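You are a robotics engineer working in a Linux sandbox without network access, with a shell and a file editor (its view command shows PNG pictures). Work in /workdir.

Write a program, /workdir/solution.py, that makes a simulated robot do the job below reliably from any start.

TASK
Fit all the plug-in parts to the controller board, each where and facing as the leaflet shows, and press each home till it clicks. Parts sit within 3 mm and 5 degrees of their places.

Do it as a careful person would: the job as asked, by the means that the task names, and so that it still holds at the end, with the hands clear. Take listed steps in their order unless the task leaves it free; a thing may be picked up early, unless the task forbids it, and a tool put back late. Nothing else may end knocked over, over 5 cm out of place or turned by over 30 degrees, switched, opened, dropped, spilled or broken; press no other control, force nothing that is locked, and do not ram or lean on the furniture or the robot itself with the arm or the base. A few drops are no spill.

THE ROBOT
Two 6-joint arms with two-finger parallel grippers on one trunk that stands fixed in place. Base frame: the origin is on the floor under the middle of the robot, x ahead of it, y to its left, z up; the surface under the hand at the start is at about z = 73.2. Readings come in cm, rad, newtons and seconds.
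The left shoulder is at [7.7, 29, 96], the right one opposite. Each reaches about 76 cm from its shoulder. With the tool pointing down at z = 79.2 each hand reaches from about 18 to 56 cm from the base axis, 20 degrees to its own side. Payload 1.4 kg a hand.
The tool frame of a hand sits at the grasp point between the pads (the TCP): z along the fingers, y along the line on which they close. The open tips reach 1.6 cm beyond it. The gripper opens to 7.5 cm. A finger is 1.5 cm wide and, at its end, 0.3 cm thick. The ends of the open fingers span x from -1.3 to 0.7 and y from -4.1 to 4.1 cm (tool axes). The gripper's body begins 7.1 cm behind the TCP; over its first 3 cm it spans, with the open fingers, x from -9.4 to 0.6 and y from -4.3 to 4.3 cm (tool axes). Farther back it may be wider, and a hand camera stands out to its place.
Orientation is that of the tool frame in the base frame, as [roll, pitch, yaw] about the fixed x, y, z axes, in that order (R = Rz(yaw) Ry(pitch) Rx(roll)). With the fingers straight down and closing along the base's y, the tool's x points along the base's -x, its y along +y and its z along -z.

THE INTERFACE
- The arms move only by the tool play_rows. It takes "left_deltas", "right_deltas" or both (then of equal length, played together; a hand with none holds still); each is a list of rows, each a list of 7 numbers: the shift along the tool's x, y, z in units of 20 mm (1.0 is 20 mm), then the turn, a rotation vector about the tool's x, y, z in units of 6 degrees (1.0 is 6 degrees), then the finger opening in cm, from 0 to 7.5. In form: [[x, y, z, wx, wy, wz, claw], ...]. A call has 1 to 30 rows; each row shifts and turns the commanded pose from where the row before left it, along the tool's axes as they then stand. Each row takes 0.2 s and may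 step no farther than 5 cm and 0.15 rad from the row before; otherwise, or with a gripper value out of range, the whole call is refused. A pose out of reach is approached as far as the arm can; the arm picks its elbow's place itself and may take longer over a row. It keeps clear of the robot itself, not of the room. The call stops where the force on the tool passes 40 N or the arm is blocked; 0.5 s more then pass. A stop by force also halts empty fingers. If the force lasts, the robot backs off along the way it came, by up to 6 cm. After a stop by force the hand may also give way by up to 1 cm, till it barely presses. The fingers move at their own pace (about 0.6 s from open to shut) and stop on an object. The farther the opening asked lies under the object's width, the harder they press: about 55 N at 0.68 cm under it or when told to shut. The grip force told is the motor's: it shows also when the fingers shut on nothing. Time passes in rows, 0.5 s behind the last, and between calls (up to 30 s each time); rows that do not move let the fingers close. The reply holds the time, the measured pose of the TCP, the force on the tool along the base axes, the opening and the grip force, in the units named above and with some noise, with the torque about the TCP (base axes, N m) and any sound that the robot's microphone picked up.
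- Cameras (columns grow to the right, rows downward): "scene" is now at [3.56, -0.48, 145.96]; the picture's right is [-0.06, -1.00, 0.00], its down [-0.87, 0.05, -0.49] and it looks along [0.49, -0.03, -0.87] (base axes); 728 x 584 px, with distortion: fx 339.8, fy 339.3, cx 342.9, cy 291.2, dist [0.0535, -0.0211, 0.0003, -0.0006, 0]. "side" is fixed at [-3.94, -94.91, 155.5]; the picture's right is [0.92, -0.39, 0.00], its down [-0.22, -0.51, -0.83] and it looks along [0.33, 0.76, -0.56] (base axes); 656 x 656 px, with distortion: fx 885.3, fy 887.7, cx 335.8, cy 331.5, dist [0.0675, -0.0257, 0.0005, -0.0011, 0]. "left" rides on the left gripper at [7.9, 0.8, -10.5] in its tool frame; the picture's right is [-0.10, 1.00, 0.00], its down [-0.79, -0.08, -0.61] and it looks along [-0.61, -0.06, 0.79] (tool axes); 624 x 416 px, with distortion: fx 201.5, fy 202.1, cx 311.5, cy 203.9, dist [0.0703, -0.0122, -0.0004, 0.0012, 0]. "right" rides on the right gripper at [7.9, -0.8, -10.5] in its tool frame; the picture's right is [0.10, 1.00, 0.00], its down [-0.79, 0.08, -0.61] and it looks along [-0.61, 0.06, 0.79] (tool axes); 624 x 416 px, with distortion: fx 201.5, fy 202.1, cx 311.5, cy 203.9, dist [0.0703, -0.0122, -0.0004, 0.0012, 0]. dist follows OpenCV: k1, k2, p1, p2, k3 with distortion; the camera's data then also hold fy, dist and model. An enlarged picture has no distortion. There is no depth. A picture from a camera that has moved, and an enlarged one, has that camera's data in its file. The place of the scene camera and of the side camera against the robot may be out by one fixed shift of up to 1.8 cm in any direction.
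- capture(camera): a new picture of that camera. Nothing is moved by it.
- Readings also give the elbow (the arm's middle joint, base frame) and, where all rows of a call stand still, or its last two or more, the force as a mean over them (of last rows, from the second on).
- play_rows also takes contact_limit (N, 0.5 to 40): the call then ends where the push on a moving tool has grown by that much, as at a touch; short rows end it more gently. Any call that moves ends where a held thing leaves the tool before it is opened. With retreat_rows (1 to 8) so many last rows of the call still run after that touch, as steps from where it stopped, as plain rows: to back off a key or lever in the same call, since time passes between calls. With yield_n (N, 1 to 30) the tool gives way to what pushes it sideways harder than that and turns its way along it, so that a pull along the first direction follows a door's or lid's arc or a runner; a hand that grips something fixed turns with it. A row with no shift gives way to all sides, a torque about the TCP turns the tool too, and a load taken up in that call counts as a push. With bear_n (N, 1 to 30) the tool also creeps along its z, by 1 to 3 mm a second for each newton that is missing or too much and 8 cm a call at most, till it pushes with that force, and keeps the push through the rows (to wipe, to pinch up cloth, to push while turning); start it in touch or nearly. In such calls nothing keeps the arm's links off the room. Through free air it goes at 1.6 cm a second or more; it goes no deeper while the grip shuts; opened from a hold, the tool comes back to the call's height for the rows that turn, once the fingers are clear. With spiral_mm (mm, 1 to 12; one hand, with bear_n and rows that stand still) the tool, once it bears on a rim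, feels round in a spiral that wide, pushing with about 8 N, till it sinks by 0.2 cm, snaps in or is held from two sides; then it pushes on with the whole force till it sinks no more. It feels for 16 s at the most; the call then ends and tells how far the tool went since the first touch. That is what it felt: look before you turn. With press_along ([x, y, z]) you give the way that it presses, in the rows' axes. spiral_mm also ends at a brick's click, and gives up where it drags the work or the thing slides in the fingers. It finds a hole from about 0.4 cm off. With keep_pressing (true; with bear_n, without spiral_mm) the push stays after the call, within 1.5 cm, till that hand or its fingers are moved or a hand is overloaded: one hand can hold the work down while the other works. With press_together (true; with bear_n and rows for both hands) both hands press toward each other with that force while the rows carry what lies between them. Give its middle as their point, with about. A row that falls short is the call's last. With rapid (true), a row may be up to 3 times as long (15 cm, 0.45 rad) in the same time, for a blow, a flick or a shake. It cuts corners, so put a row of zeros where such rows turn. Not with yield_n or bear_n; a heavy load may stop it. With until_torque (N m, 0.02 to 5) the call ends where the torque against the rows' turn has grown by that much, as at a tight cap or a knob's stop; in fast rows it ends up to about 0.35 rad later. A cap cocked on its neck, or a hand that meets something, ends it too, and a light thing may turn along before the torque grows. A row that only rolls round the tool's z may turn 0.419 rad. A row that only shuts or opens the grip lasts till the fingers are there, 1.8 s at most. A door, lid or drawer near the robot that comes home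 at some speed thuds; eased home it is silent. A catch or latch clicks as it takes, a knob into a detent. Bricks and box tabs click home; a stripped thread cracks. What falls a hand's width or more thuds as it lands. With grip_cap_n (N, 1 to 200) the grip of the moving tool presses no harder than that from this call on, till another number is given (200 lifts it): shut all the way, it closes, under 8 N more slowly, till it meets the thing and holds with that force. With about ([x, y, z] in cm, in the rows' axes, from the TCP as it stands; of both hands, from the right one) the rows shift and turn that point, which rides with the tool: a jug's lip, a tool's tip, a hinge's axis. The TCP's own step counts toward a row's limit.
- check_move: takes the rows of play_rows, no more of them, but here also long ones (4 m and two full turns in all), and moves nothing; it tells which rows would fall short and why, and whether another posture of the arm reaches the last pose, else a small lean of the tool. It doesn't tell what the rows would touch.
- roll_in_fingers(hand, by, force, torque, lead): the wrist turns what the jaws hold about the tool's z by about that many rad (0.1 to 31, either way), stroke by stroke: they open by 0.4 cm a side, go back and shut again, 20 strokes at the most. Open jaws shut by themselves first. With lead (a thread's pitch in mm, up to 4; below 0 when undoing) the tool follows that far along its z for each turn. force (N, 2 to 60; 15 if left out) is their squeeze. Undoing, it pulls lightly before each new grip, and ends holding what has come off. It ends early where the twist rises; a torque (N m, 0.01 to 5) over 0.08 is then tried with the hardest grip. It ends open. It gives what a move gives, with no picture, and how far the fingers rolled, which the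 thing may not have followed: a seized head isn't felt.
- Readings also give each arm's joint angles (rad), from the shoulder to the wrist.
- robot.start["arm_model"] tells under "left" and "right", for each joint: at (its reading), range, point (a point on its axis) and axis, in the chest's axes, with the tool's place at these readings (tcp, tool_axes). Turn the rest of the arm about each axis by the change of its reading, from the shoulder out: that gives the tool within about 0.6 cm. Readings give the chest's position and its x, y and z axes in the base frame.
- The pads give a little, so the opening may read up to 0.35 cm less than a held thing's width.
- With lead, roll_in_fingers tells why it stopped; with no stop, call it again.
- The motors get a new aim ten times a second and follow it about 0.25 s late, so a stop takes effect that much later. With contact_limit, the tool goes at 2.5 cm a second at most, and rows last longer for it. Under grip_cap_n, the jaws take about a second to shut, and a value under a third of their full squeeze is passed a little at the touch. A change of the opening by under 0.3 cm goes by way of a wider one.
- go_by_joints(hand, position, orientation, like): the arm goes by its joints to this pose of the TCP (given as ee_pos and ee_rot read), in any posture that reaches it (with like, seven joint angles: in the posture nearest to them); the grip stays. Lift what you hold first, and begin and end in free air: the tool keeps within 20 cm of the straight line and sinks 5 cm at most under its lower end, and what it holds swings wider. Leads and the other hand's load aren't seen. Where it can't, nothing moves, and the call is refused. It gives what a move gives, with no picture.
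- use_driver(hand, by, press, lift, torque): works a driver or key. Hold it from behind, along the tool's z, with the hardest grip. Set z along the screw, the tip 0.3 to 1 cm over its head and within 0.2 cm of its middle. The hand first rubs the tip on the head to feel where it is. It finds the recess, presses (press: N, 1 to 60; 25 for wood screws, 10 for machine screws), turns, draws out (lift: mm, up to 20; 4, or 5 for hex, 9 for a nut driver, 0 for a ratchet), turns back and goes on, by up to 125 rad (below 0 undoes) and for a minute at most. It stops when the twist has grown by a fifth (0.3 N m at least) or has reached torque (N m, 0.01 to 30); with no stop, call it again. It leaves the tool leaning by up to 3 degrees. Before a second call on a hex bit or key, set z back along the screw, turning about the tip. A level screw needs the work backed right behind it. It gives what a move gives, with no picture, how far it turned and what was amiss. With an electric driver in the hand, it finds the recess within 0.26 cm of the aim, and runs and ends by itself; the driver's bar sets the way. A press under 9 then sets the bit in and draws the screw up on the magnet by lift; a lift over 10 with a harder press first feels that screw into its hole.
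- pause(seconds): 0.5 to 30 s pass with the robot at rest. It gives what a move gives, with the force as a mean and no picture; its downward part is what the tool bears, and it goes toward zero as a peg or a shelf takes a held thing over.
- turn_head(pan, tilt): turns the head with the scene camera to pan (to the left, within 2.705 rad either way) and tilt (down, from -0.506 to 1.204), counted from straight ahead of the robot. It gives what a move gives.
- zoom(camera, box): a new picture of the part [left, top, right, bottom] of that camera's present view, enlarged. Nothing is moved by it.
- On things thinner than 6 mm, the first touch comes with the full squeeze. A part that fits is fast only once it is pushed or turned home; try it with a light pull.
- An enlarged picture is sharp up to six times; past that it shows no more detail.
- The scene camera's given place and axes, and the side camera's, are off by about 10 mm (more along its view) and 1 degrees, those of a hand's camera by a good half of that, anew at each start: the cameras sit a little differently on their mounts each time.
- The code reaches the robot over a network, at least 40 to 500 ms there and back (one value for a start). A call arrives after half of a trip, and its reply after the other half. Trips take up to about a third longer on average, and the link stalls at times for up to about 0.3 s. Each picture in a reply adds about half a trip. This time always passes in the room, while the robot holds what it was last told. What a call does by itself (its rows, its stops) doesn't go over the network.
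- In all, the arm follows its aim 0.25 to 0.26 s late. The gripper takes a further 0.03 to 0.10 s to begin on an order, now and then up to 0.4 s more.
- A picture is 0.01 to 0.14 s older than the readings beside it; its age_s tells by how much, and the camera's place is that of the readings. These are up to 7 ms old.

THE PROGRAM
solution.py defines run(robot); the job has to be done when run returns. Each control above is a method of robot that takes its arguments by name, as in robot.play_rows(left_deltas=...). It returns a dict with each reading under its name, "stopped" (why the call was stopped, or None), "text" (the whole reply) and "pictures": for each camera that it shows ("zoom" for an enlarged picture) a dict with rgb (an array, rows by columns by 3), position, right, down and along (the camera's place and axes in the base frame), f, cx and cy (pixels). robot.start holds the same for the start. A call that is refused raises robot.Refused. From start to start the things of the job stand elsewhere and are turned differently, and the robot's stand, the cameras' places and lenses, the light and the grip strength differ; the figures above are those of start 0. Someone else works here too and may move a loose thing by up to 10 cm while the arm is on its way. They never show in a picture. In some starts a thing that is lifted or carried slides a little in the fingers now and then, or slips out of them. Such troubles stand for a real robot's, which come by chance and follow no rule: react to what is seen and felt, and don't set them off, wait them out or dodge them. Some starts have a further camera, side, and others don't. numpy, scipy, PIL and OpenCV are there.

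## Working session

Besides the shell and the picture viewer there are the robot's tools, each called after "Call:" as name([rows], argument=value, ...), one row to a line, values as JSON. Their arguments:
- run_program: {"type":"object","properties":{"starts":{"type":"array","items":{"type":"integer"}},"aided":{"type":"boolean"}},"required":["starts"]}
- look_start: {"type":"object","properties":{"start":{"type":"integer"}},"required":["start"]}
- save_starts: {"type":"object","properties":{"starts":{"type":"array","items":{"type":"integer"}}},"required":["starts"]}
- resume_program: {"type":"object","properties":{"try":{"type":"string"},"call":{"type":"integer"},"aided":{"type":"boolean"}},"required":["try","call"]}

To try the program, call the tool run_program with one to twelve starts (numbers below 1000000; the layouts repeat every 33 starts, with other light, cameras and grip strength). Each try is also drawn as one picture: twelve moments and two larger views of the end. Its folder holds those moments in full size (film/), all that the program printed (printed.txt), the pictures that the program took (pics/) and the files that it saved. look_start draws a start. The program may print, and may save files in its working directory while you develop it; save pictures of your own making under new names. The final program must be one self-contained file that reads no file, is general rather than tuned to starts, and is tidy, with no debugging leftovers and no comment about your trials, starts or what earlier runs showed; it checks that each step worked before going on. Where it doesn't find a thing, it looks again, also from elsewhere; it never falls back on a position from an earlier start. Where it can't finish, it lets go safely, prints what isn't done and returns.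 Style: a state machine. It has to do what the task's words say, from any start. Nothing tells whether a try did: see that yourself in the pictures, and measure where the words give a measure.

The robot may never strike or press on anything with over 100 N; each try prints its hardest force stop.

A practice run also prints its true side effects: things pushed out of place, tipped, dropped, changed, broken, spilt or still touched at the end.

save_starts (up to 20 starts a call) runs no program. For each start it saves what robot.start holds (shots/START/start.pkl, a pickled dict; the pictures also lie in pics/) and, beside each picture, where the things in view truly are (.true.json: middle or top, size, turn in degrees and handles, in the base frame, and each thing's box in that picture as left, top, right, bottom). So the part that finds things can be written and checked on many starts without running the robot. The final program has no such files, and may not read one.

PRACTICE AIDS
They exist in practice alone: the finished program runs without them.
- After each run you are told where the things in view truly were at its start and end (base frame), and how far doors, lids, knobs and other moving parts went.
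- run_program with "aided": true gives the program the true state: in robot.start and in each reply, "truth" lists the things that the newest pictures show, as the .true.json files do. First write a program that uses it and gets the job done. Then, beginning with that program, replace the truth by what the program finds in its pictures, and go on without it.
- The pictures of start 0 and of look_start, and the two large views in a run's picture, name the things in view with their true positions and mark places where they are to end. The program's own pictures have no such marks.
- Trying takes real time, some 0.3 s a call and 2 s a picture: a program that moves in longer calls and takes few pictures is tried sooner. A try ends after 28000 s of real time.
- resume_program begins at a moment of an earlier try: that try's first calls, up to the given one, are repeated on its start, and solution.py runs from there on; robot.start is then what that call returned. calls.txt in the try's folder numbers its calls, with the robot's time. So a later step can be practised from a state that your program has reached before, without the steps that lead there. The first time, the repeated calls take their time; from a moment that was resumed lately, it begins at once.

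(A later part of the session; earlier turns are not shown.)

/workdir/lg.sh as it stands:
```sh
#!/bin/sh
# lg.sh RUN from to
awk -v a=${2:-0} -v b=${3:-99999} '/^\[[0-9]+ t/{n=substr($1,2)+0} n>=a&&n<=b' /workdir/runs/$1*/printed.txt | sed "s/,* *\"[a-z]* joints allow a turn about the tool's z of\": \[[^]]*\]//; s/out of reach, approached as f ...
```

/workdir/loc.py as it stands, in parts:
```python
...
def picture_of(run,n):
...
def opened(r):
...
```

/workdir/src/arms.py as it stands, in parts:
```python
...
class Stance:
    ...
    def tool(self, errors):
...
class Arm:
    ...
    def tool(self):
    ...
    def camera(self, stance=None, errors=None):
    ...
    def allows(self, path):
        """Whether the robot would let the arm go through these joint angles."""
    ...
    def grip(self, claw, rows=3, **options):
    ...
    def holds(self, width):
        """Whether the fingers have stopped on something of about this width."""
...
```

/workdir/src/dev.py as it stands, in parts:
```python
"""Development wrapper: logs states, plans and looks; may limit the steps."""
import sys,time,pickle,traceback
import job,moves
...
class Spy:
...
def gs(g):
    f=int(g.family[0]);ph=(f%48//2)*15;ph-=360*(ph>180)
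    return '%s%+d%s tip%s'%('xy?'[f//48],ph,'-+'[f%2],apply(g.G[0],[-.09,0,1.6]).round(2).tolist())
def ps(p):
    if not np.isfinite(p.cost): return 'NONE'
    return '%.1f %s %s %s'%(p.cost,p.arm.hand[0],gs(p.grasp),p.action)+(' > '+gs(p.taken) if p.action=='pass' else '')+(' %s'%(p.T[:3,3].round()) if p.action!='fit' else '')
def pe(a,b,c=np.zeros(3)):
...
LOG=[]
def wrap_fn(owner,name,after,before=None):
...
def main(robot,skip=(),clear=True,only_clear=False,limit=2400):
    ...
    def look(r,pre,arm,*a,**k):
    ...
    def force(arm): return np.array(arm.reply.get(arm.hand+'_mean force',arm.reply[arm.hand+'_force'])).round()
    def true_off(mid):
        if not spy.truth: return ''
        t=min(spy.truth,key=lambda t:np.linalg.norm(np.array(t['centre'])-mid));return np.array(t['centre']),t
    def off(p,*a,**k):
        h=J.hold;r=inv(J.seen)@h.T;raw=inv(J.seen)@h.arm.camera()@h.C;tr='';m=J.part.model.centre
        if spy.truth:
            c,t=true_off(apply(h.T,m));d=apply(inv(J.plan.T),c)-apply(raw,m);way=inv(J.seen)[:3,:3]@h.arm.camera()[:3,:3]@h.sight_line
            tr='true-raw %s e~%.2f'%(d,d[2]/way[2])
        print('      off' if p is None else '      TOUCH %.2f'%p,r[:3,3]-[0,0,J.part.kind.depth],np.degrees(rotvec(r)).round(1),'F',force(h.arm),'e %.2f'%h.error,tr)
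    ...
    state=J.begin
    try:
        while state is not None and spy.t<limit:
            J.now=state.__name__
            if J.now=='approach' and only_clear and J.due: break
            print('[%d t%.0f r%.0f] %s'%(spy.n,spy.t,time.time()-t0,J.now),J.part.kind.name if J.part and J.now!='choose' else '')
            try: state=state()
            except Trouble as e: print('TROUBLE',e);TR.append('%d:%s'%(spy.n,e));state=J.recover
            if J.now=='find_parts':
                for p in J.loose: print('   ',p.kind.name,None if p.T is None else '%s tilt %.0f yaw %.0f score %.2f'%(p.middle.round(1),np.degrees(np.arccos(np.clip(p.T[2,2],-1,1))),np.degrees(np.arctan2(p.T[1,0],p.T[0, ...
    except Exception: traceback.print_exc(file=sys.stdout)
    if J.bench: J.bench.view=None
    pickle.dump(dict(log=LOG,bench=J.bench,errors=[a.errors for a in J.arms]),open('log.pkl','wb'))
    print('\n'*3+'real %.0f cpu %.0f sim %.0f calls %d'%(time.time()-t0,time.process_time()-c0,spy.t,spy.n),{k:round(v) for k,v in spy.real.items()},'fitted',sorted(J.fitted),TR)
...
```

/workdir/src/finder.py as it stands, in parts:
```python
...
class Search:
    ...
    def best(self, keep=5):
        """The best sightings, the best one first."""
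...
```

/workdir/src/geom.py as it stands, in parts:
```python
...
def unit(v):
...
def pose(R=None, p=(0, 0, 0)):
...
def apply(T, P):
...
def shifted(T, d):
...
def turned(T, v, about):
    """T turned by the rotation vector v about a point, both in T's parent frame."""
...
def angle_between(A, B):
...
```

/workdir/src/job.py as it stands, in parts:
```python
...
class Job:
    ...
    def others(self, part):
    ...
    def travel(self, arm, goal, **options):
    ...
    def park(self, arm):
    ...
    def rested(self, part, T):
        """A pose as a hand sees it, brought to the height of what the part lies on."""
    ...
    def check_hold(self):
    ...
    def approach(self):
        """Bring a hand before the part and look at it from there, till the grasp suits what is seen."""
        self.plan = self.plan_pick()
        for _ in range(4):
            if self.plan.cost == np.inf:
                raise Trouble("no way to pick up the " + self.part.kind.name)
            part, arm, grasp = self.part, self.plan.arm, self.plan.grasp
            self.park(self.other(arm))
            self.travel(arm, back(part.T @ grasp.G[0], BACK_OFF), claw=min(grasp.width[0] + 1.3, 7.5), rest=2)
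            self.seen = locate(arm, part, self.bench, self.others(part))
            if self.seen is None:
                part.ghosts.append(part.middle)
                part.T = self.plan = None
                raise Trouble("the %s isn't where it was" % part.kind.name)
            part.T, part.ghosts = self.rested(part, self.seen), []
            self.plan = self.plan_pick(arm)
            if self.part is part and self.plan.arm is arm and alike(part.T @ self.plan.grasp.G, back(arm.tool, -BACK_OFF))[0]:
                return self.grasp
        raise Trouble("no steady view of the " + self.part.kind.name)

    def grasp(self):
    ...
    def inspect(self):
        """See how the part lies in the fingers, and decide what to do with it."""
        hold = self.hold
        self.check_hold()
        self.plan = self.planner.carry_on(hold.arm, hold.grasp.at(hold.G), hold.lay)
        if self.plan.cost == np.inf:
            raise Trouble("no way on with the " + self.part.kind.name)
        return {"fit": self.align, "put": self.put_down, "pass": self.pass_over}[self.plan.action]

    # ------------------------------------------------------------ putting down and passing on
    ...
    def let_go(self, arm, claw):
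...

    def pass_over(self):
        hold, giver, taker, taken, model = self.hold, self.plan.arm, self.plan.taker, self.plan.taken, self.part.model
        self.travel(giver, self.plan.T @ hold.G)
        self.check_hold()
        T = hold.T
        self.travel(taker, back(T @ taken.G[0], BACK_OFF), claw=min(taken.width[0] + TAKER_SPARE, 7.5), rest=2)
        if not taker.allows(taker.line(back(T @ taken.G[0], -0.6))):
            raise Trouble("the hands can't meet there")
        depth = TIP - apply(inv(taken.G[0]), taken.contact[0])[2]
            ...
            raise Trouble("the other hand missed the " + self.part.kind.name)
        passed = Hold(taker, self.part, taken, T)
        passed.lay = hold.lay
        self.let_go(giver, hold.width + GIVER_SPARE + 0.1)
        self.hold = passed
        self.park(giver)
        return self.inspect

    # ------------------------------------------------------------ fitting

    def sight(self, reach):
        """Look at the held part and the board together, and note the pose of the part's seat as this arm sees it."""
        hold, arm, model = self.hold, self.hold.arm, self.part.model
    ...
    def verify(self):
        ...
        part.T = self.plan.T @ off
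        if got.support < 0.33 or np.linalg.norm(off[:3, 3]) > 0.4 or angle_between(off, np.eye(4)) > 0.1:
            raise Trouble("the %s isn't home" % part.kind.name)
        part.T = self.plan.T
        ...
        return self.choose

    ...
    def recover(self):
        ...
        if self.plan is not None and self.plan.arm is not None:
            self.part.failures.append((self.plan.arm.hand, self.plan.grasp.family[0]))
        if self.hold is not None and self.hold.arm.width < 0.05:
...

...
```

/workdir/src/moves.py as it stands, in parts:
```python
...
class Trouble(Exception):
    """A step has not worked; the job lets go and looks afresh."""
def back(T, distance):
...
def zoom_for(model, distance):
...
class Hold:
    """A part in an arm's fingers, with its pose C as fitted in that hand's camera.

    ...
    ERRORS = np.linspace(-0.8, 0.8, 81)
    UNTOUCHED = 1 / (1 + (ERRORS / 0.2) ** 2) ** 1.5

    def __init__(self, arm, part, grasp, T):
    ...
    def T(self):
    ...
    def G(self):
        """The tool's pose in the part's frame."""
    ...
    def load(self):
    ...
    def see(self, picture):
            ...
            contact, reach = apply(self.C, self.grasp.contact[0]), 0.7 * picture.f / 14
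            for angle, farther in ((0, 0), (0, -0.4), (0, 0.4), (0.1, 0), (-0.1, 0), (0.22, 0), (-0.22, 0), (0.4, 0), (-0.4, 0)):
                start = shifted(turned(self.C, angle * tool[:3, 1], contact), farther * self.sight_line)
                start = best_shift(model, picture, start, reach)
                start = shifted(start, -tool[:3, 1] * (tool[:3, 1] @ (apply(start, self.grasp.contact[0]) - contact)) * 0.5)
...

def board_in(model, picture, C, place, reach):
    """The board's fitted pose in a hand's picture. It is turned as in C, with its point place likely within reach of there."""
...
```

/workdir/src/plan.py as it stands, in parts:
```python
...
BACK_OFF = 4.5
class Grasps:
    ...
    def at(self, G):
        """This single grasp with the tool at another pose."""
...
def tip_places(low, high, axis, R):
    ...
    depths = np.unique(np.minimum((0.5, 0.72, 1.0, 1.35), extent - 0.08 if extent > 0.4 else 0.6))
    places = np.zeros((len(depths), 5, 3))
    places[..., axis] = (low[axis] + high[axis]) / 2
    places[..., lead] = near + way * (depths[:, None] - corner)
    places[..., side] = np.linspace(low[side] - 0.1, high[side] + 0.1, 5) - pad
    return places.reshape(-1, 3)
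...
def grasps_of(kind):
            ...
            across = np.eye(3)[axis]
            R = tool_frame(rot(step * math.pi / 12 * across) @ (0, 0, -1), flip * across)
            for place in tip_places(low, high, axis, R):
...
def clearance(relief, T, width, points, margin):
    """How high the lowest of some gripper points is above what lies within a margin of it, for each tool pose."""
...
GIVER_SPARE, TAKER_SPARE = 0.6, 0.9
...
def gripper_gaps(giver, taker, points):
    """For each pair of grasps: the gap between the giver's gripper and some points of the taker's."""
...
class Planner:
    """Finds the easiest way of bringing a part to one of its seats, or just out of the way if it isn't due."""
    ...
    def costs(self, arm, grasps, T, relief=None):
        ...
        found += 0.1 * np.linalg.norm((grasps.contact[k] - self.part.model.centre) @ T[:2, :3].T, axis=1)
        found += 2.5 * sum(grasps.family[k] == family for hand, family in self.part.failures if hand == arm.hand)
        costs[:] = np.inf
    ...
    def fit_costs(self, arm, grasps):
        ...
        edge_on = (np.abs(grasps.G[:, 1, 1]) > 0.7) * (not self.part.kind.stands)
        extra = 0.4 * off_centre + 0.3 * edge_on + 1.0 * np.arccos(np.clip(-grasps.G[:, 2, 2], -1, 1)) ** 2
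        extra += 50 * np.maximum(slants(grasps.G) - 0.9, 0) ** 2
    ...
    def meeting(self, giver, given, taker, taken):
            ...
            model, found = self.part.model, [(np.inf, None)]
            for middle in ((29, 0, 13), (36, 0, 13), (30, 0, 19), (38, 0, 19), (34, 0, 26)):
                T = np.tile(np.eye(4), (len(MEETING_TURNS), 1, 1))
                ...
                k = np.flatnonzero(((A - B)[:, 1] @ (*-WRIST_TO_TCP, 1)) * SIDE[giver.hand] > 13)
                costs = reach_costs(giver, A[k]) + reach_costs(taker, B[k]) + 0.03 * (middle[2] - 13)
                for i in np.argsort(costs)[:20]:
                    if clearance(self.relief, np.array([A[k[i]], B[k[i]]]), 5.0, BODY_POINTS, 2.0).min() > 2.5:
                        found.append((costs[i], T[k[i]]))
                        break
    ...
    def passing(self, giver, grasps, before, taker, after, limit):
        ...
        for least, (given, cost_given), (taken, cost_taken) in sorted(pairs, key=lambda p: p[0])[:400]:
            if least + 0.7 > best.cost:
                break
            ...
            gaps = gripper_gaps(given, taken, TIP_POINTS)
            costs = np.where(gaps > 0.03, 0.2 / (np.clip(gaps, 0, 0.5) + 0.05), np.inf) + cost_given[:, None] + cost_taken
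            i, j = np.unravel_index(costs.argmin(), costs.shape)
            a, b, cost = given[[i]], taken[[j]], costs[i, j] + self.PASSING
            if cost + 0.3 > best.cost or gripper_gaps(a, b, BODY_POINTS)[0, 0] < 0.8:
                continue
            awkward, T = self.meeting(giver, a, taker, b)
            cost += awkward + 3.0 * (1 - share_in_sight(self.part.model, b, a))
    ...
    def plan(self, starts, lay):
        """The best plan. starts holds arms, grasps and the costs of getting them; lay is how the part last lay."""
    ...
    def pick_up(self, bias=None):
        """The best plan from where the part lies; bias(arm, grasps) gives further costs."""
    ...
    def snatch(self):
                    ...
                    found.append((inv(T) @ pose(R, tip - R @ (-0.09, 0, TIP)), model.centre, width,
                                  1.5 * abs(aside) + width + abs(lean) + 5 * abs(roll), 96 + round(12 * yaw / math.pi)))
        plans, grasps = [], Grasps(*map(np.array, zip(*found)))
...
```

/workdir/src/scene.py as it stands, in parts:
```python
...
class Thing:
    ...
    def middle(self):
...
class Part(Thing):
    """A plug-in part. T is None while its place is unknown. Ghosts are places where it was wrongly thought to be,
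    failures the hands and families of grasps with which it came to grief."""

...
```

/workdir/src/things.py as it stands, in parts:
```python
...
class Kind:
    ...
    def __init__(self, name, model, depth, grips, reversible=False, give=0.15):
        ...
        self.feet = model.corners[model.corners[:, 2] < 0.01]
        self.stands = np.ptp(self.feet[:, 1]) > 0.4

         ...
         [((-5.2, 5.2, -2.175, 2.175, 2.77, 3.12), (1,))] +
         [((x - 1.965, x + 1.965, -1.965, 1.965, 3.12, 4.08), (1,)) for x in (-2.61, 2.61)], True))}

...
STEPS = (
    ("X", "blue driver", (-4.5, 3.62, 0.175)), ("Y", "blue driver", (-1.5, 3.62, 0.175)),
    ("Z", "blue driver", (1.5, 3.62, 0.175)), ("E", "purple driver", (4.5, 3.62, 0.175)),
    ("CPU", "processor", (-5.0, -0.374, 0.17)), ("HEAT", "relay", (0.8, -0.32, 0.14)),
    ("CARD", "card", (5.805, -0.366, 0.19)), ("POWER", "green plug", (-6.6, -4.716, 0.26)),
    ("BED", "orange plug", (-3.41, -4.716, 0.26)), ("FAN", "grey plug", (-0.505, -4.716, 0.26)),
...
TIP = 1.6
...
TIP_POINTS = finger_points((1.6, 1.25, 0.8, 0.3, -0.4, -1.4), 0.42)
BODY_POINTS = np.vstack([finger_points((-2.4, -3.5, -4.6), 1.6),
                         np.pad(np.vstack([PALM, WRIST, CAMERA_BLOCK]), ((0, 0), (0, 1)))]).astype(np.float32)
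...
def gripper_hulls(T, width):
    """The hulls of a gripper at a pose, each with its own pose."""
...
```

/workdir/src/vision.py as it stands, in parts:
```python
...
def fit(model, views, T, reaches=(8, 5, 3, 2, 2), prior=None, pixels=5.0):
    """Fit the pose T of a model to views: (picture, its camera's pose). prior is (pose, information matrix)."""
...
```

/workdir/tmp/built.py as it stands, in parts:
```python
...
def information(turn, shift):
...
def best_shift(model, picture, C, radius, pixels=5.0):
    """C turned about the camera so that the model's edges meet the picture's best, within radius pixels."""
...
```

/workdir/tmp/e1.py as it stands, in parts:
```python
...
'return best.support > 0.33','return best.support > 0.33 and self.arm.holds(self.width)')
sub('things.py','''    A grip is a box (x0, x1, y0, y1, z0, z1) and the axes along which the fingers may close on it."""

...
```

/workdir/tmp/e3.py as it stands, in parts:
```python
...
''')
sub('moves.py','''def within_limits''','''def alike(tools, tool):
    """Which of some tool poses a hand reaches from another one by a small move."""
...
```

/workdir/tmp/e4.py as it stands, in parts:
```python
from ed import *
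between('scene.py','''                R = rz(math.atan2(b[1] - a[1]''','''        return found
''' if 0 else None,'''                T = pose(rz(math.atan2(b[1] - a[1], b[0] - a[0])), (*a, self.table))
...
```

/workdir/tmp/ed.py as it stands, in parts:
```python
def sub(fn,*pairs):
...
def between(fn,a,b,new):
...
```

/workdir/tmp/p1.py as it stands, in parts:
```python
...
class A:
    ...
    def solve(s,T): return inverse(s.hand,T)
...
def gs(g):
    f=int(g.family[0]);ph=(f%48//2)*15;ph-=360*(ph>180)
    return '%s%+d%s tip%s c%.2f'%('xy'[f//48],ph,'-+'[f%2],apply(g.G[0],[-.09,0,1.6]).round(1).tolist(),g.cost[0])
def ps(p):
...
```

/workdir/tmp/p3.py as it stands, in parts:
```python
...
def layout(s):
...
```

```bash
cd /workdir && python - <<'E'
import sys;sys.path.insert(0,'/workdir')
from loc import *
run,L,log=opened('027');ims=[]
print([n for n in log if 68<n<88 or 133<n<147 or 173<n<183 or 225<n<245])
for n in [73,78,138,143,178,180,230,235]:
    p=picture_of(run,n);ims.append(p.rgb[:,100:524,::-1])
cv2.imwrite('tmp/m.jpg',np.vstack([np.hstack(ims[:4]),np.hstack(ims[4:])]))
E
sed -n '/^ *17[89]\b/,/^ *18[3]\b/p' runs/027*/calls.txt | cut -c1-250
```

```text
[70, 73, 78, 135, 138, 143, 175, 178, 180, 227, 230, 235]
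178 292.9 s zoom
179 295.0 s play_rows
180 295.1 s zoom
181 296.7 s play_rows
182 297.7 s play_rows
183 299.3 s play_rows
```

View /workdir/tmp/m.jpg

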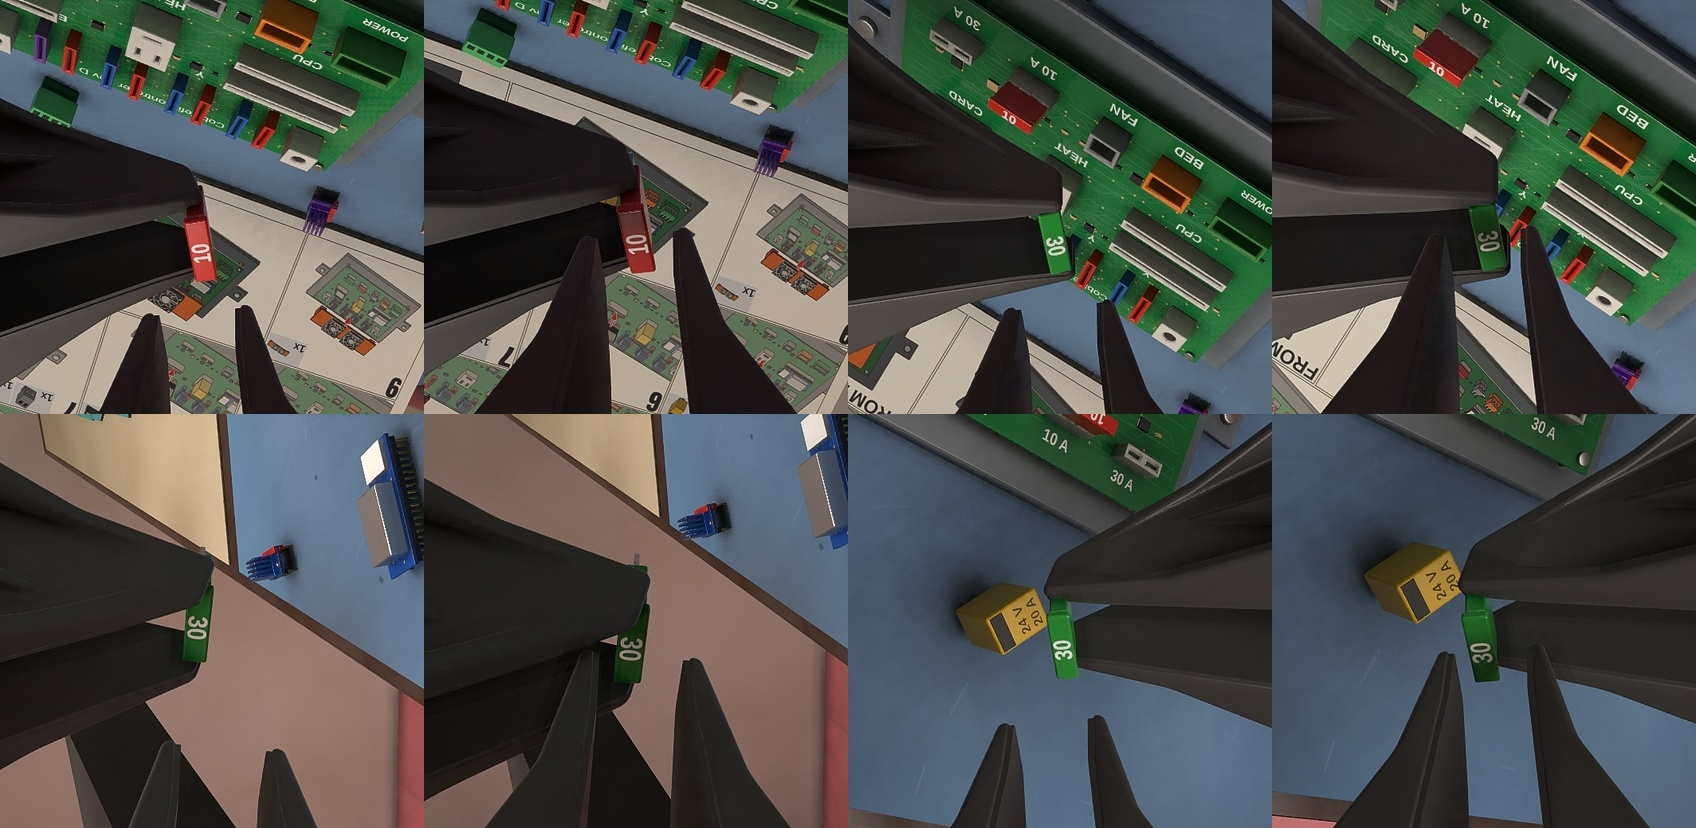

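```bash
cd /workdir && python view.py 027 m.jpg 400 4 204 212 220 w225 w282 w291 w298 w383; ./lg.sh 027 298 360 150 | grep -v -E "^    [a-z]+.* tilt|reach" | cut -c1-140
```

```text
[298 t479 r341] grasp bridge
[301 t494 r346] lift bridge
[302 t496 r347] put_down bridge
[307 t503 r351] approach bridge
   plan 7.8 r ?+45- tip[-0.1, 0.68, 3.74] drop [ 29. -18.  74.]
   #309 locate 1.03 [-2.  38.9 -2.7] [-1.1   0.2   0.69]
   plan 5.4 r ?+45- tip[-0.05, 0.97, 3.23] drop [ 32. -10.  76.]
[309 t510 r367] grasp bridge
[314 t526 r373] lift bridge
[315 t528 r374] put_down bridge
[320 t538 r380] approach bridge
   plan 5.3 r ?+150+ tip[-0.06, 0.96, 3.25] drop [ 32. -10.  76.]
   #322 locate 1.05 [ 0.8 -0.9 -0.2] [ 0.67  0.62 -0.1 ]
   plan 5.4 r ?+150+ tip[-0.06, 0.94, 3.23] drop [ 32. -10.  76.]
[322 t544 r397] grasp bridge
[325 t559 r402] lift bridge
[326 t561 r403] put_down bridge
[331 t568 r407] approach bridge
   plan 5.3 r ?+150+ tip[-0.06, 1.0, 3.23] drop [ 32. -10.  76.]
   #333 locate 0.97 [ 0.8 -1.1 -0.7] [ 0.75  0.68 -0.15]
   plan 5.4 r ?+150+ tip[-0.04, 0.96, 3.21] drop [ 32. -10.  76.]
[333 t574 r422] grasp bridge
[339 t591 r429] lift bridge
[340 t593 r430] put_down bridge
[345 t600 r434] approach bridge
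   plan 5.3 r ?+150+ tip[-0.05, 0.99, 3.23] drop [ 32. -10.  76.]
   #347 locate 0.95 [-6.6  6.9 -0. ] [ 0.95  0.99 -0.22]
   plan 3.9 r ?+150+ tip[-0.06, 1.0, 3.41] drop [ 32. -10.  75.]
[347 t606 r451] grasp bridge
TROUBLE the fingers missed the bridge
[358 t630 r461] recover bridge
```

View /workdir/tmp/m.jpg

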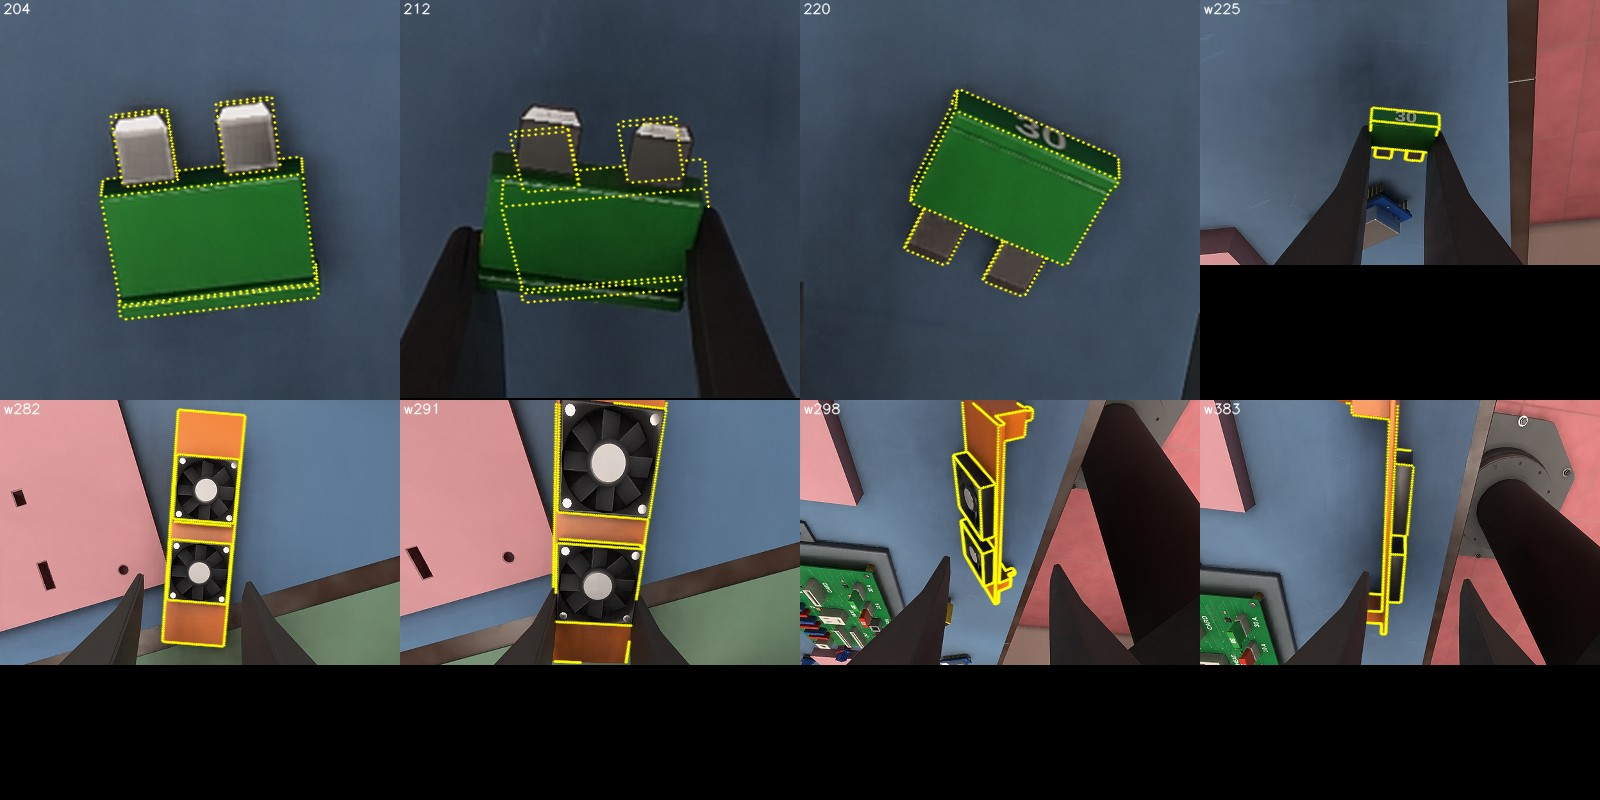

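```bash
cd /workdir/tmp && cat > e5.py <<'E'
from ed import *
sub('things.py','np.ptp(self.feet[:, 1]) > 0.4','np.ptp(self.feet[:, 1]) > 0.55',
'''         [((x - 1.965, x + 1.965, -1.965, 1.965, 3.12, 4.08), (1,)) for x in (-2.61, 2.61)], True))}''',
'''         [((x - 1.965, x + 1.965, -1.965, 1.965, low, 4.08), (axis,)) for x in (-2.61, 2.61) for low, axis in ((3.12, 1), (2.77, 2))],
         True))}''')
sub('plan.py','''@ (0, 0, -1), flip * across)''','''@ ((0, 0, -1) if axis < 2 else (0, 1, 0)), flip * across)''',
'96 + round(12','144 + round(12','np.zeros((len(depths), 5, 3))','np.zeros((len(depths), 7, 3))','high[side] + 0.1, 5)','high[side] + 0.1, 7)',
'''            costs = np.where(gaps > 0.03, 0.2 / (np.clip(gaps, 0, 0.5) + 0.05), np.inf) + cost_given[:, None] + cost_taken
''','''            costs = np.where(gaps > 0.03, 9 * np.maximum(0.42 - gaps, 0), np.inf) + cost_given[:, None] + cost_taken
''','''            if cost + 0.3 > best.cost or gripper_gaps(a, b, BODY_POINTS)[0, 0] < 0.8:
                continue
''','''            room = gripper_gaps(a, b, BODY_POINTS)[0, 0]
            cost += 0.8 * max(2.5 - room, 0) + 2.5 * self.part.failures.count((a.family[0], b.family[0]))
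            if cost + 0.3 > best.cost or room < 0.8:
                continue
''','''            if least + 0.7 > best.cost:''','''            if least + 0.4 > best.cost:''',
'''                    if clearance(self.relief, np.array([A[k[i]], B[k[i]]]), 5.0, BODY_POINTS, 2.0).min() > 2.5:
''','''                    P = apply(T[k[i]], model.outline)
                    room = clearance(self.relief, np.array([A[k[i]], B[k[i]]]), 5.0, BODY_POINTS, 2.0).min()
                    if min(room, (P[:, 2] - self.relief.at(P, 2.0)).min()) > 2.5:
''','''((29, 0, 13), (36, 0, 13), (30, 0, 19), (38, 0, 19), (34, 0, 26))''','''((31, 0, 13), (37, 0, 13), (32, 0, 19), (39, 0, 19), (36, 0, 25))''',
'0.03 * (middle[2] - 13)','0.08 * (middle[2] - 13)',
'''        extra = 0.4 * off_centre + ''','''        extra = 0.4 * off_centre + 0.6 * np.maximum(off_centre - 1, 0) + ''',
'''for hand, family in self.part.failures if hand == arm.hand)''','''for hand, family in self.part.failures if hand is arm)''')
sub('scene.py','''failures the hands and families of grasps with which it came to grief.''','''failures the pairs of an arm and a family of grasps, or of two families, with which it came to grief.''')
sub('job.py','self.part.failures.append((self.plan.arm.hand, ','self.part.failures.append((self.plan.arm, ',
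'''            part.T, part.ghosts = self.rested(part, self.seen), []
''','''            sight = unit(apply(self.seen, part.model.centre) - arm.camera()[:3, 3])
            self.seen = shifted(self.seen, 0.5 * sight * (self.seen - self.rested(part, self.seen))[2, 3] / max(-sight[2], 0.7))
            part.T, part.ghosts = self.rested(part, self.seen), []
''','''        self.check_hold()
        self.plan = self.planner.carry_on''','''        self.check_hold()
        return self.decide

    def decide(self):
        hold = self.hold
        self.plan = self.planner.carry_on''','''        """See how the part lies in the fingers, and decide what to do with it."""
        hold = self.hold
''','''        """See how the part lies in the fingers."""
''','"pass": self.pass_over}','"pass": self.meet}')
between('job.py','''    def pass_over(self''','''    # ------------------------------------------------------------ fitting''','''    def meet(self):
        """Hold the part out and bring the other hand before it."""
        hold, giver, taker, taken = self.hold, self.plan.arm, self.plan.taker, self.plan.taken
        self.travel(giver, self.plan.T @ hold.G)
        self.check_hold()
        self.seen = hold.T
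        if not taker.allows([taker.solve(back(self.seen @ taken.G[0], distance)) for distance in (10, BACK_OFF, 2, -0.6)]):
            return self.meet_otherwise
        self.travel(taker, back(self.seen @ taken.G[0], BACK_OFF), claw=min(taken.width[0] + TAKER_SPARE, 7.5), rest=2)
        return self.take

    def meet_otherwise(self):
        self.part.failures.append((self.plan.grasp.family[0], self.plan.taken.family[0]))
        self.park(self.plan.taker)
        self.tries[self.step] += 0.3
        if self.tries[self.step] >= self.TRIES:
            raise Trouble("the hands don't get together")
        return self.decide

    def take(self):
        """Close in on the part by sight and grip it. Its distance is seen least well, so a further try varies that."""
        hold, taker, taken, model = self.hold, self.plan.taker, self.plan.taken, self.part.model
        depth, claw = TIP - apply(inv(taken.G[0]), taken.contact[0])[2], taker.claw
        for farther in (-0.1, -0.4, 0.2):
            for reach, distance in ((1.2, 2 * depth + 0.7), (0.4, 0.0)):
                picture = taker.look(apply(self.seen, model.centre), zoom_for(model, 17))
                got = passed_in(picture, inv(taker.camera()) @ self.seen, hold, reach)
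                if got.support < 0.33:
                    break
                self.seen = taker.camera() @ shifted(got.T, farther * unit(apply(got.T, model.centre)))
                taker.reach(back(self.seen @ taken.G[0], distance), 0.15, pace=0.5)
            miss = apply(taker.tool, (0, 0, TIP)) - apply(self.seen @ taken.G[0], (0, 0, TIP))
            if got.support >= 0.33 and np.linalg.norm(miss) < 0.4:
                taker.grip(0.0, 4)
                if taker.holds(taken.width[0]):
                    return self.hand_over
                taker.grip(claw)
            taker.reach(back(self.seen @ taken.G[0], 3.0), pace=0.6)
            self.check_hold()
        return self.meet_otherwise

    def hand_over(self):
        hold, giver = self.hold, self.plan.arm
        passed = Hold(self.plan.taker, self.part, self.plan.taken, self.seen)
        passed.lay = hold.lay
        self.let_go(giver, hold.width + GIVER_SPARE + 0.1)
        self.hold = passed
        self.park(giver)
        return self.inspect

''')
sub('moves.py','''def board_in(''','''def passed_in(picture, C, hold, reach):
    """The fitted pose of a part that the other hand holds, within reach of the pose C in this picture."""
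    model, fingers = hold.part.model, picture.blockers
    picture.blockers = fingers + gripper_hulls(C @ hold.G, hold.arm.width)
    C = best_shift(model, picture, C, reach * picture.f / 17)
    picture.blockers = fingers + gripper_hulls(C @ hold.G, hold.arm.width)
    return fit(model, [(picture, np.eye(4))], C, (7, 4, 3, 2, 2), (C, information(0.02, 0.25)))


def board_in(''')
between('moves.py','''            for angle, farther in''','''                start = best_shift(model, picture, start, reach)''','''            for turn, farther in self.SLIPS:
                start = shifted(turned(self.C, tool[:3, :3] @ turn, contact), farther * self.sight_line)
''')
sub('moves.py','''    UNTOUCHED = 1 / (1 + (ERRORS / 0.2) ** 2) ** 1.5
''','''    UNTOUCHED = 1 / (1 + ((ERRORS + 0.05) / 0.2) ** 2) ** 1.5
    SLIPS = ([((0, 0, 0), farther) for farther in (0, -0.4, 0.4)] +
             [((0, s * angle, 0), 0) for angle in (0.1, 0.22, 0.4, 0.6) for s in (-1, 1)] +
             [(0.18 * s * np.eye(3)[k], 0) for k in (0, 2) for s in (-1, 1)])
''')
sub('job.py','''        if got.support < 0.33 or np.linalg.norm(off[:3, 3]) > 0.4 or angle_between(off, np.eye(4)) > 0.1:
''','''        if got.support < 0.33 or np.linalg.norm(apply(off, part.kind.feet) - part.kind.feet, axis=1).max() > 0.42:
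''')
sub('dev.py',"'xy?'[f//48]","'xyz?'[f//48]","""(' > '+gs(p.taken) if p.action=='pass' else '')""","""(' > '+gs(p.taken)+' gap %.2f %.1f'%tuple(gripper_gaps(p.grasp,p.taken,P)[0,0] for P in (TIP_POINTS,BODY_POINTS)) if p.action=='pass' else '')""",
"""    def off(p,""","""    def ps_in(r,pre,p,C,h,reach): print('   #%d passed %.2f'%(spy.n,r.support),pe(r.T,C,h.part.model.centre));LOG[-1]['got']=r.T
    wrap_fn(job,'passed_in',ps_in)
    def off(p,""","""d=apply(inv(J.plan.T),c)-apply(raw,m);""","""d=apply(inv(J.plan.T),c+shift[0])-apply(raw,m);""",
"""    def true_off""","""    shift=[np.zeros(3)]
    def true_off""","""            if J.now=='find_parts':
""","""            if J.now=='calibrate' and 'truth' in robot.start:
                import json;n=int(os.getcwd().split('start')[-1]);c=[t for t in json.load(open('/workdir/shots/%d/pics/000_scene.true.json'%(n%33)))['things'] if 'card' in t['name']][0]['centre']
                shift[0]=J.bench.board.T[:3,3]-[c[0]-7.3,c[1]-29,75.26];print('   frame',shift[0],np.degrees(np.arctan2(J.bench.board.T[1,0],J.bench.board.T[0,0])))
            if J.now=='find_parts' and spy.n<45:
""","import sys,time","import os,sys,time")
s=open('p1.py').read().replace("'xy'[f//48]","'xyz?'[f//48]").replace("gs(p.taken) if","gs(p.taken)+' gap %.2f %.1f'%tuple(gripper_gaps(p.grasp,p.taken,P)[0,0] for P in (TIP_POINTS,BODY_POINTS)) if");open('p1.py','w').write(s)
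E
python e5.py && cd .. && cat > tmp/p6.py <<'E'
"""every kind in every rest in the open"""
import sys;sys.path.insert(0,'/workdir/tmp')
from p3 import *
b,parts=layout(int(sys.argv[1]))
for i in map(int,sys.argv[2:]):
    q=parts[i];others=[]
    for j in range(i): parts[j].T=b.board.T@pose(None,STEPS[j][2]);others.append(parts[j])
    S=b.board.T@pose(None,STEPS[i][2])
    for r,R in enumerate(q.kind.rests):
      for yaw in (0.5,):
        R=rz(yaw)@R;q.T=pose(R,np.array([30,-8,73.2-((q.model.corners-q.model.centre)@R[2]).min()])-R@q.model.centre)
        t0=time.time();pl=Planner(arms,b,q,others,[S]+[S@pose(rz(np.pi))]*q.kind.reversible,True);P=pl.pick_up()
        print(STEPS[i][0],r,'up',R[2],'%.1fs'%(time.time()-t0),ps(P))
E
python tmp/p6.py 27 0 4 5 6 7 9 10 12 | sed 's/ c[0-9.]*//g; s/tip//g' | cut -c1-150
```

```text
X 0 up [0. 0. 1.] 0.3s 2.3 l y+0- [-0.2, 0.0, 1.2] fit
X 1 up [-1.  0. -0.] 1.0s 6.5 r y-105+ [-0.2, 0.0, 1.0] pass > y-15+ [0.8, 0.0, 1.5] gap 0.43 2.3 [37. -1.] z0.4
X 2 up [ 1.   0.  -0.3] 0.9s 4.4 r y+105+ [-0.5, 0.0, 0.6] pass > x+15- [0.1, -0.0, 1.5] gap 0.42 3.5 [37. -1.] z0.7
X 3 up [-0.  -1.  -0.2] 0.8s 4.7 r x+105- [0.0, -0.2, 0.4] pass > x+15- [0.1, -0.0, 1.7] gap 0.44 3.4 [37. -1.] z0.4
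X 4 up [-0.   1.  -0.2] 0.9s 4.5 r x-120+ [0.0, -0.1, 0.5] pass > x+15- [0.1, -0.0, 1.5] gap 0.50 4.4 [37. -1.] z0.6
X 5 up [ 0.  0. -1.] 1.7s 5.1 r x+165- [0.0, 0.6, 0.9] pass > x+15- [0.1, -0.0, 1.5] gap 0.42 4.1 [37. -1.] z0.1
CPU 0 up [0. 0. 1.] 0.2s 1.2 l y+0+ [-0.2, 0.0, 1.1] fit
CPU 1 up [ 0.  0. -1.] 0.9s 5.3 r y-165+ [1.6, 0.0, 0.8] pass > y-15+ [-0.1, 0.0, 1.2] gap 0.71 4.3 [37. -1.] z0.0
CPU 2 up [ 0.   1.  -0.3] 0.3s NONE
CPU 3 up [ 0.  -1.  -0.3] 0.3s NONE
CPU 4 up [1.  0.  0.3] 0.7s 4.5 r y+75+ [0.8, 0.0, 0.5] pass > y-15+ [-0.1, 0.0, 1.2] gap 0.41 2.7 [31. -0.] z0.9
CPU 5 up [-1.   0.   0.3] 0.6s 4.8 l y-75- [-1.1, 0.0, 0.5] pass > y+15- [-0.1, 0.0, 1.2] gap 0.45 2.8 [37.  0.] z0.9
HEAT 0 up [0. 0. 1.] 0.2s 0.8 r x+15- [0.0, -0.0, 2.2] fit
HEAT 1 up [-1.  0.  0.] 0.8s 4.0 l y-90- [0.6, 0.0, 1.4] pass > x+15- [0.0, -0.0, 2.2] gap 0.43 3.8 [38.  1.] z0.8
HEAT 2 up [1. 0. 0.] 0.9s 4.1 l y+90+ [-0.6, 0.0, 1.4] pass > x+15- [0.0, -0.0, 2.2] gap 0.43 3.8 [32.  1.] z0.8
HEAT 3 up [ 0. -1.  0.] 0.8s 4.3 l x+75+ [0.0, 0.1, 0.8] pass > y+15- [-0.3, 0.0, 2.5] gap 0.46 3.6 [38.  0.] z0.9
HEAT 4 up [0. 1. 0.] 0.8s 4.3 l x-75- [0.0, -0.1, 0.8] pass > y+15- [-0.3, 0.0, 2.5] gap 0.46 3.6 [32.  0.] z0.9
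HEAT 5 up [ 0.  0. -1.] 2.5s 4.6 l y-165+ [0.5, 0.0, 2.1] pass > x+15- [0.0, -0.0, 2.2] gap 0.43 3.3 [36.  2.] z0.1
CARD 0 up [0. 0. 1.] 0.2s 1.8 r y+0+ [-0.1, 0.0, 2.2] fit
CARD 1 up [0. 1. 0.] 0.2s NONE
CARD 2 up [ 0. -1.  0.] 0.3s NONE
CARD 3 up [-1.  0.  0.] 0.6s 4.3 l y-90- [0.1, 0.0, 0.6] pass > y+15- [0.0, 0.0, 2.0] gap 0.71 4.0 [38.  1.] z0.8
CARD 4 up [1. 0. 0.] 0.5s 4.3 l y+105- [-0.0, 0.0, 0.4] pass > y+15- [0.0, 0.0, 2.0] gap 0.58 3.5 [36.  1.] z0.4
CARD 5 up [ 0.  0. -1.] 1.0s 4.9 l y-165+ [0.6, 0.0, 1.2] pass > y+0- [0.1, 0.0, 2.2] gap 0.75 4.5 [37.  2.] z0.1
POWER 0 up [0. 0. 1.] 0.3s 0.9 l y+0+ [-0.1, 0.0, 1.3] fit
POWER 1 up [ 0. -1.  0.] 0.9s 4.6 r x+90+ [0.0, 0.6, 0.8] pass > y-15+ [-0.0, 0.0, 1.7] gap 0.44 3.9 [37. -1.] z0.8
POWER 2 up [0. 1. 0.] 0.9s 4.6 r x-90- [0.0, -0.6, 0.8] pass > y-15+ [-0.0, 0.0, 1.7] gap 0.44 3.9 [32. -0.] z0.7
POWER 3 up [ 0.  0. -1.] 2.9s 4.9 r x+165- [0.0, 0.2, 1.2] pass > y-15+ [-0.0, 0.0, 1.5] gap 0.45 3.6 [37. -1.] z0.1
POWER 4 up [0.  0.8 0.6] 0.6s 3.9 l x+0- [0.0, 0.7, 1.3] fit
POWER 5 up [-1.  0.  0.] 0.8s 4.9 l y-90- [-0.5, 0.0, 1.5] pass > y+15- [0.8, 0.0, 1.5] gap 0.45 3.1 [37.  0.] z0.8
POWER 6 up [1. 0. 0.] 0.9s 4.7 r y+90+ [0.0, 0.0, 1.0] pass > y+0+ [-1.3, 0.0, 1.3] gap 0.43 3.2 [37. -1.] z0.7
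FAN 0 up [0. 0. 1.] 0.2s 1.1 r x+0- [0.0, -0.1, 1.3] fit
FAN 1 up [1. 0. 0.] 0.9s 5.3 r y+105+ [-0.3, 0.0, 0.9] pass > x+15- [0.0, 0.3, 1.7] gap 0.41 3.4 [37. -1.] z0.7
FAN 2 up [-1.  0.  0.] 0.8s 5.7 l y-90- [0.5, 0.0, 0.8] pass > x+15- [0.0, 0.3, 1.7] gap 0.30 3.9 [37.  0.] z0.8
FAN 3 up [ 0. -1.  0.] 1.0s 5.0 r x+105- [0.0, -0.2, 1.1] pass > x+15- [0.0, 0.8, 1.5] gap 0.43 2.2 [37. -1.] z0.4
FAN 4 up [0. 1. 0.] 0.9s 5.1 r x-105+ [0.0, 0.2, 1.1] pass > x+15- [0.0, -0.9, 1.2] gap 0.42 2.2 [37. -1.] z0.8
FAN 5 up [ 0.  0. -1.] 3.0s 5.3 r x+150+ [0.0, 0.3, 1.2] pass > y+0+ [-0.1, 0.0, 1.5] gap 0.43 3.2 [37. -1.] z0.2
FAN 6 up [0.  0.8 0.6] 0.6s 4.7 l x+0- [0.0, 0.7, 1.3] fit
10 A 0 up [0. 0. 1.] 0.2s 1.2 r y+0+ [-0.1, 0.0, 1.2] fit
10 A 1 up [0. 1. 0.] 0.5s 6.7 r x-90- [0.0, -0.2, 1.2] pass > y+15- [0.0, 0.0, 1.6] gap 0.26 3.4 [37. -0.] z0.9
10 A 2 up [ 0. -1.  0.] 0.5s 6.7 l x+90+ [0.0, 0.2, 1.2] pass > y+15- [0.0, 0.0, 1.6] gap 0.26 3.4 [37.  1.] z0.7
10 A 3 up [ 0.  0. -1.] 2.7s 5.7 r y-165+ [0.9, 0.0, 1.0] pass > y-15+ [-0.0, 0.0, 1.6] gap 0.44 4.1 [31. -1.] z0.0
10 A 4 up [-1.  0.  0.] 0.7s 5.2 l y-90+ [-0.4, 0.0, 1.2] pass > y+0+ [0.6, 0.0, 1.2] gap 0.45 2.2 [31.  1.] z0.6
10 A 5 up [1. 0. 0.] 0.7s 5.2 l y+90- [0.4, 0.0, 1.2] pass > y+0- [-0.6, 0.0, 1.2] gap 0.45 2.2 [37.  1.] z0.6
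posts 0 up [0. 0. 1.] 0.5s 3.8 r y+15+ [0.4, 0.0, 3.3] fit
posts 1 up [ 0.  0. -1.] 0.8s 6.8 l y+180- [-1.3, 0.0, 4.0] pass > y+15+ [1.0, 0.0, 3.7] gap 0.88 4.1 [31.  2.] z-0.1
posts 2 up [0.  0.9 0.5] 0.8s 7.4 r z+180+ [-1.8, 0.6, 3.4] pass > y+30+ [0.3, 0.0, 3.6] gap 1.00 2.8 [31. -1.] z0.9
posts 3 up [ 0.  -0.9  0.5] 0.8s 7.5 r z+0+ [1.8, -0.6, 3.4] pass > y-30- [-0.3, 0.0, 3.6] gap 1.00 2.8 [31. -1.] z0.8
posts 4 up [ 0.   1.  -0.2] 1.0s 6.6 l z-165- [-2.0, 0.8, 3.4] pass > y+15+ [1.0, 0.0, 3.7] gap 0.94 2.5 [38.  1.] z0.5
posts 5 up [ 0.  -1.  -0.2] 0.9s 6.6 l z+15- [2.0, -0.8, 3.4] pass > y-15- [-1.0, 0.0, 3.7] gap 0.94 2.5 [38.  1.] z0.7
posts 6 up [0. 1. 0.] 1.0s 6.5 l z-165- [-2.0, 0.8, 3.4] pass > y+15+ [1.0, 0.0, 3.7] gap 0.94 2.5 [38.  1.] z0.5
posts 7 up [ 0. -1.  0.] 1.0s 6.5 l z+15- [2.0, -0.8, 3.4] pass > y-15- [-1.0, 0.0, 3.7] gap 0.94 2.5 [38.  1.] z0.7
posts 8 up [-1.  0.  0.] 0.8s 6.3 l y-90+ [-3.2, 0.0, 3.9] pass > y+15- [1.3, 0.0, 3.3] gap 2.91 2.7 [37.  1.] z0.8
posts 9 up [1. 0. 0.] 0.8s 6.3 l y+90- [3.2, 0.0, 3.9] pass > y-15+ [-1.3, 0.0, 3.3] gap 2.91 2.7 [37.  1.] z0.8
```

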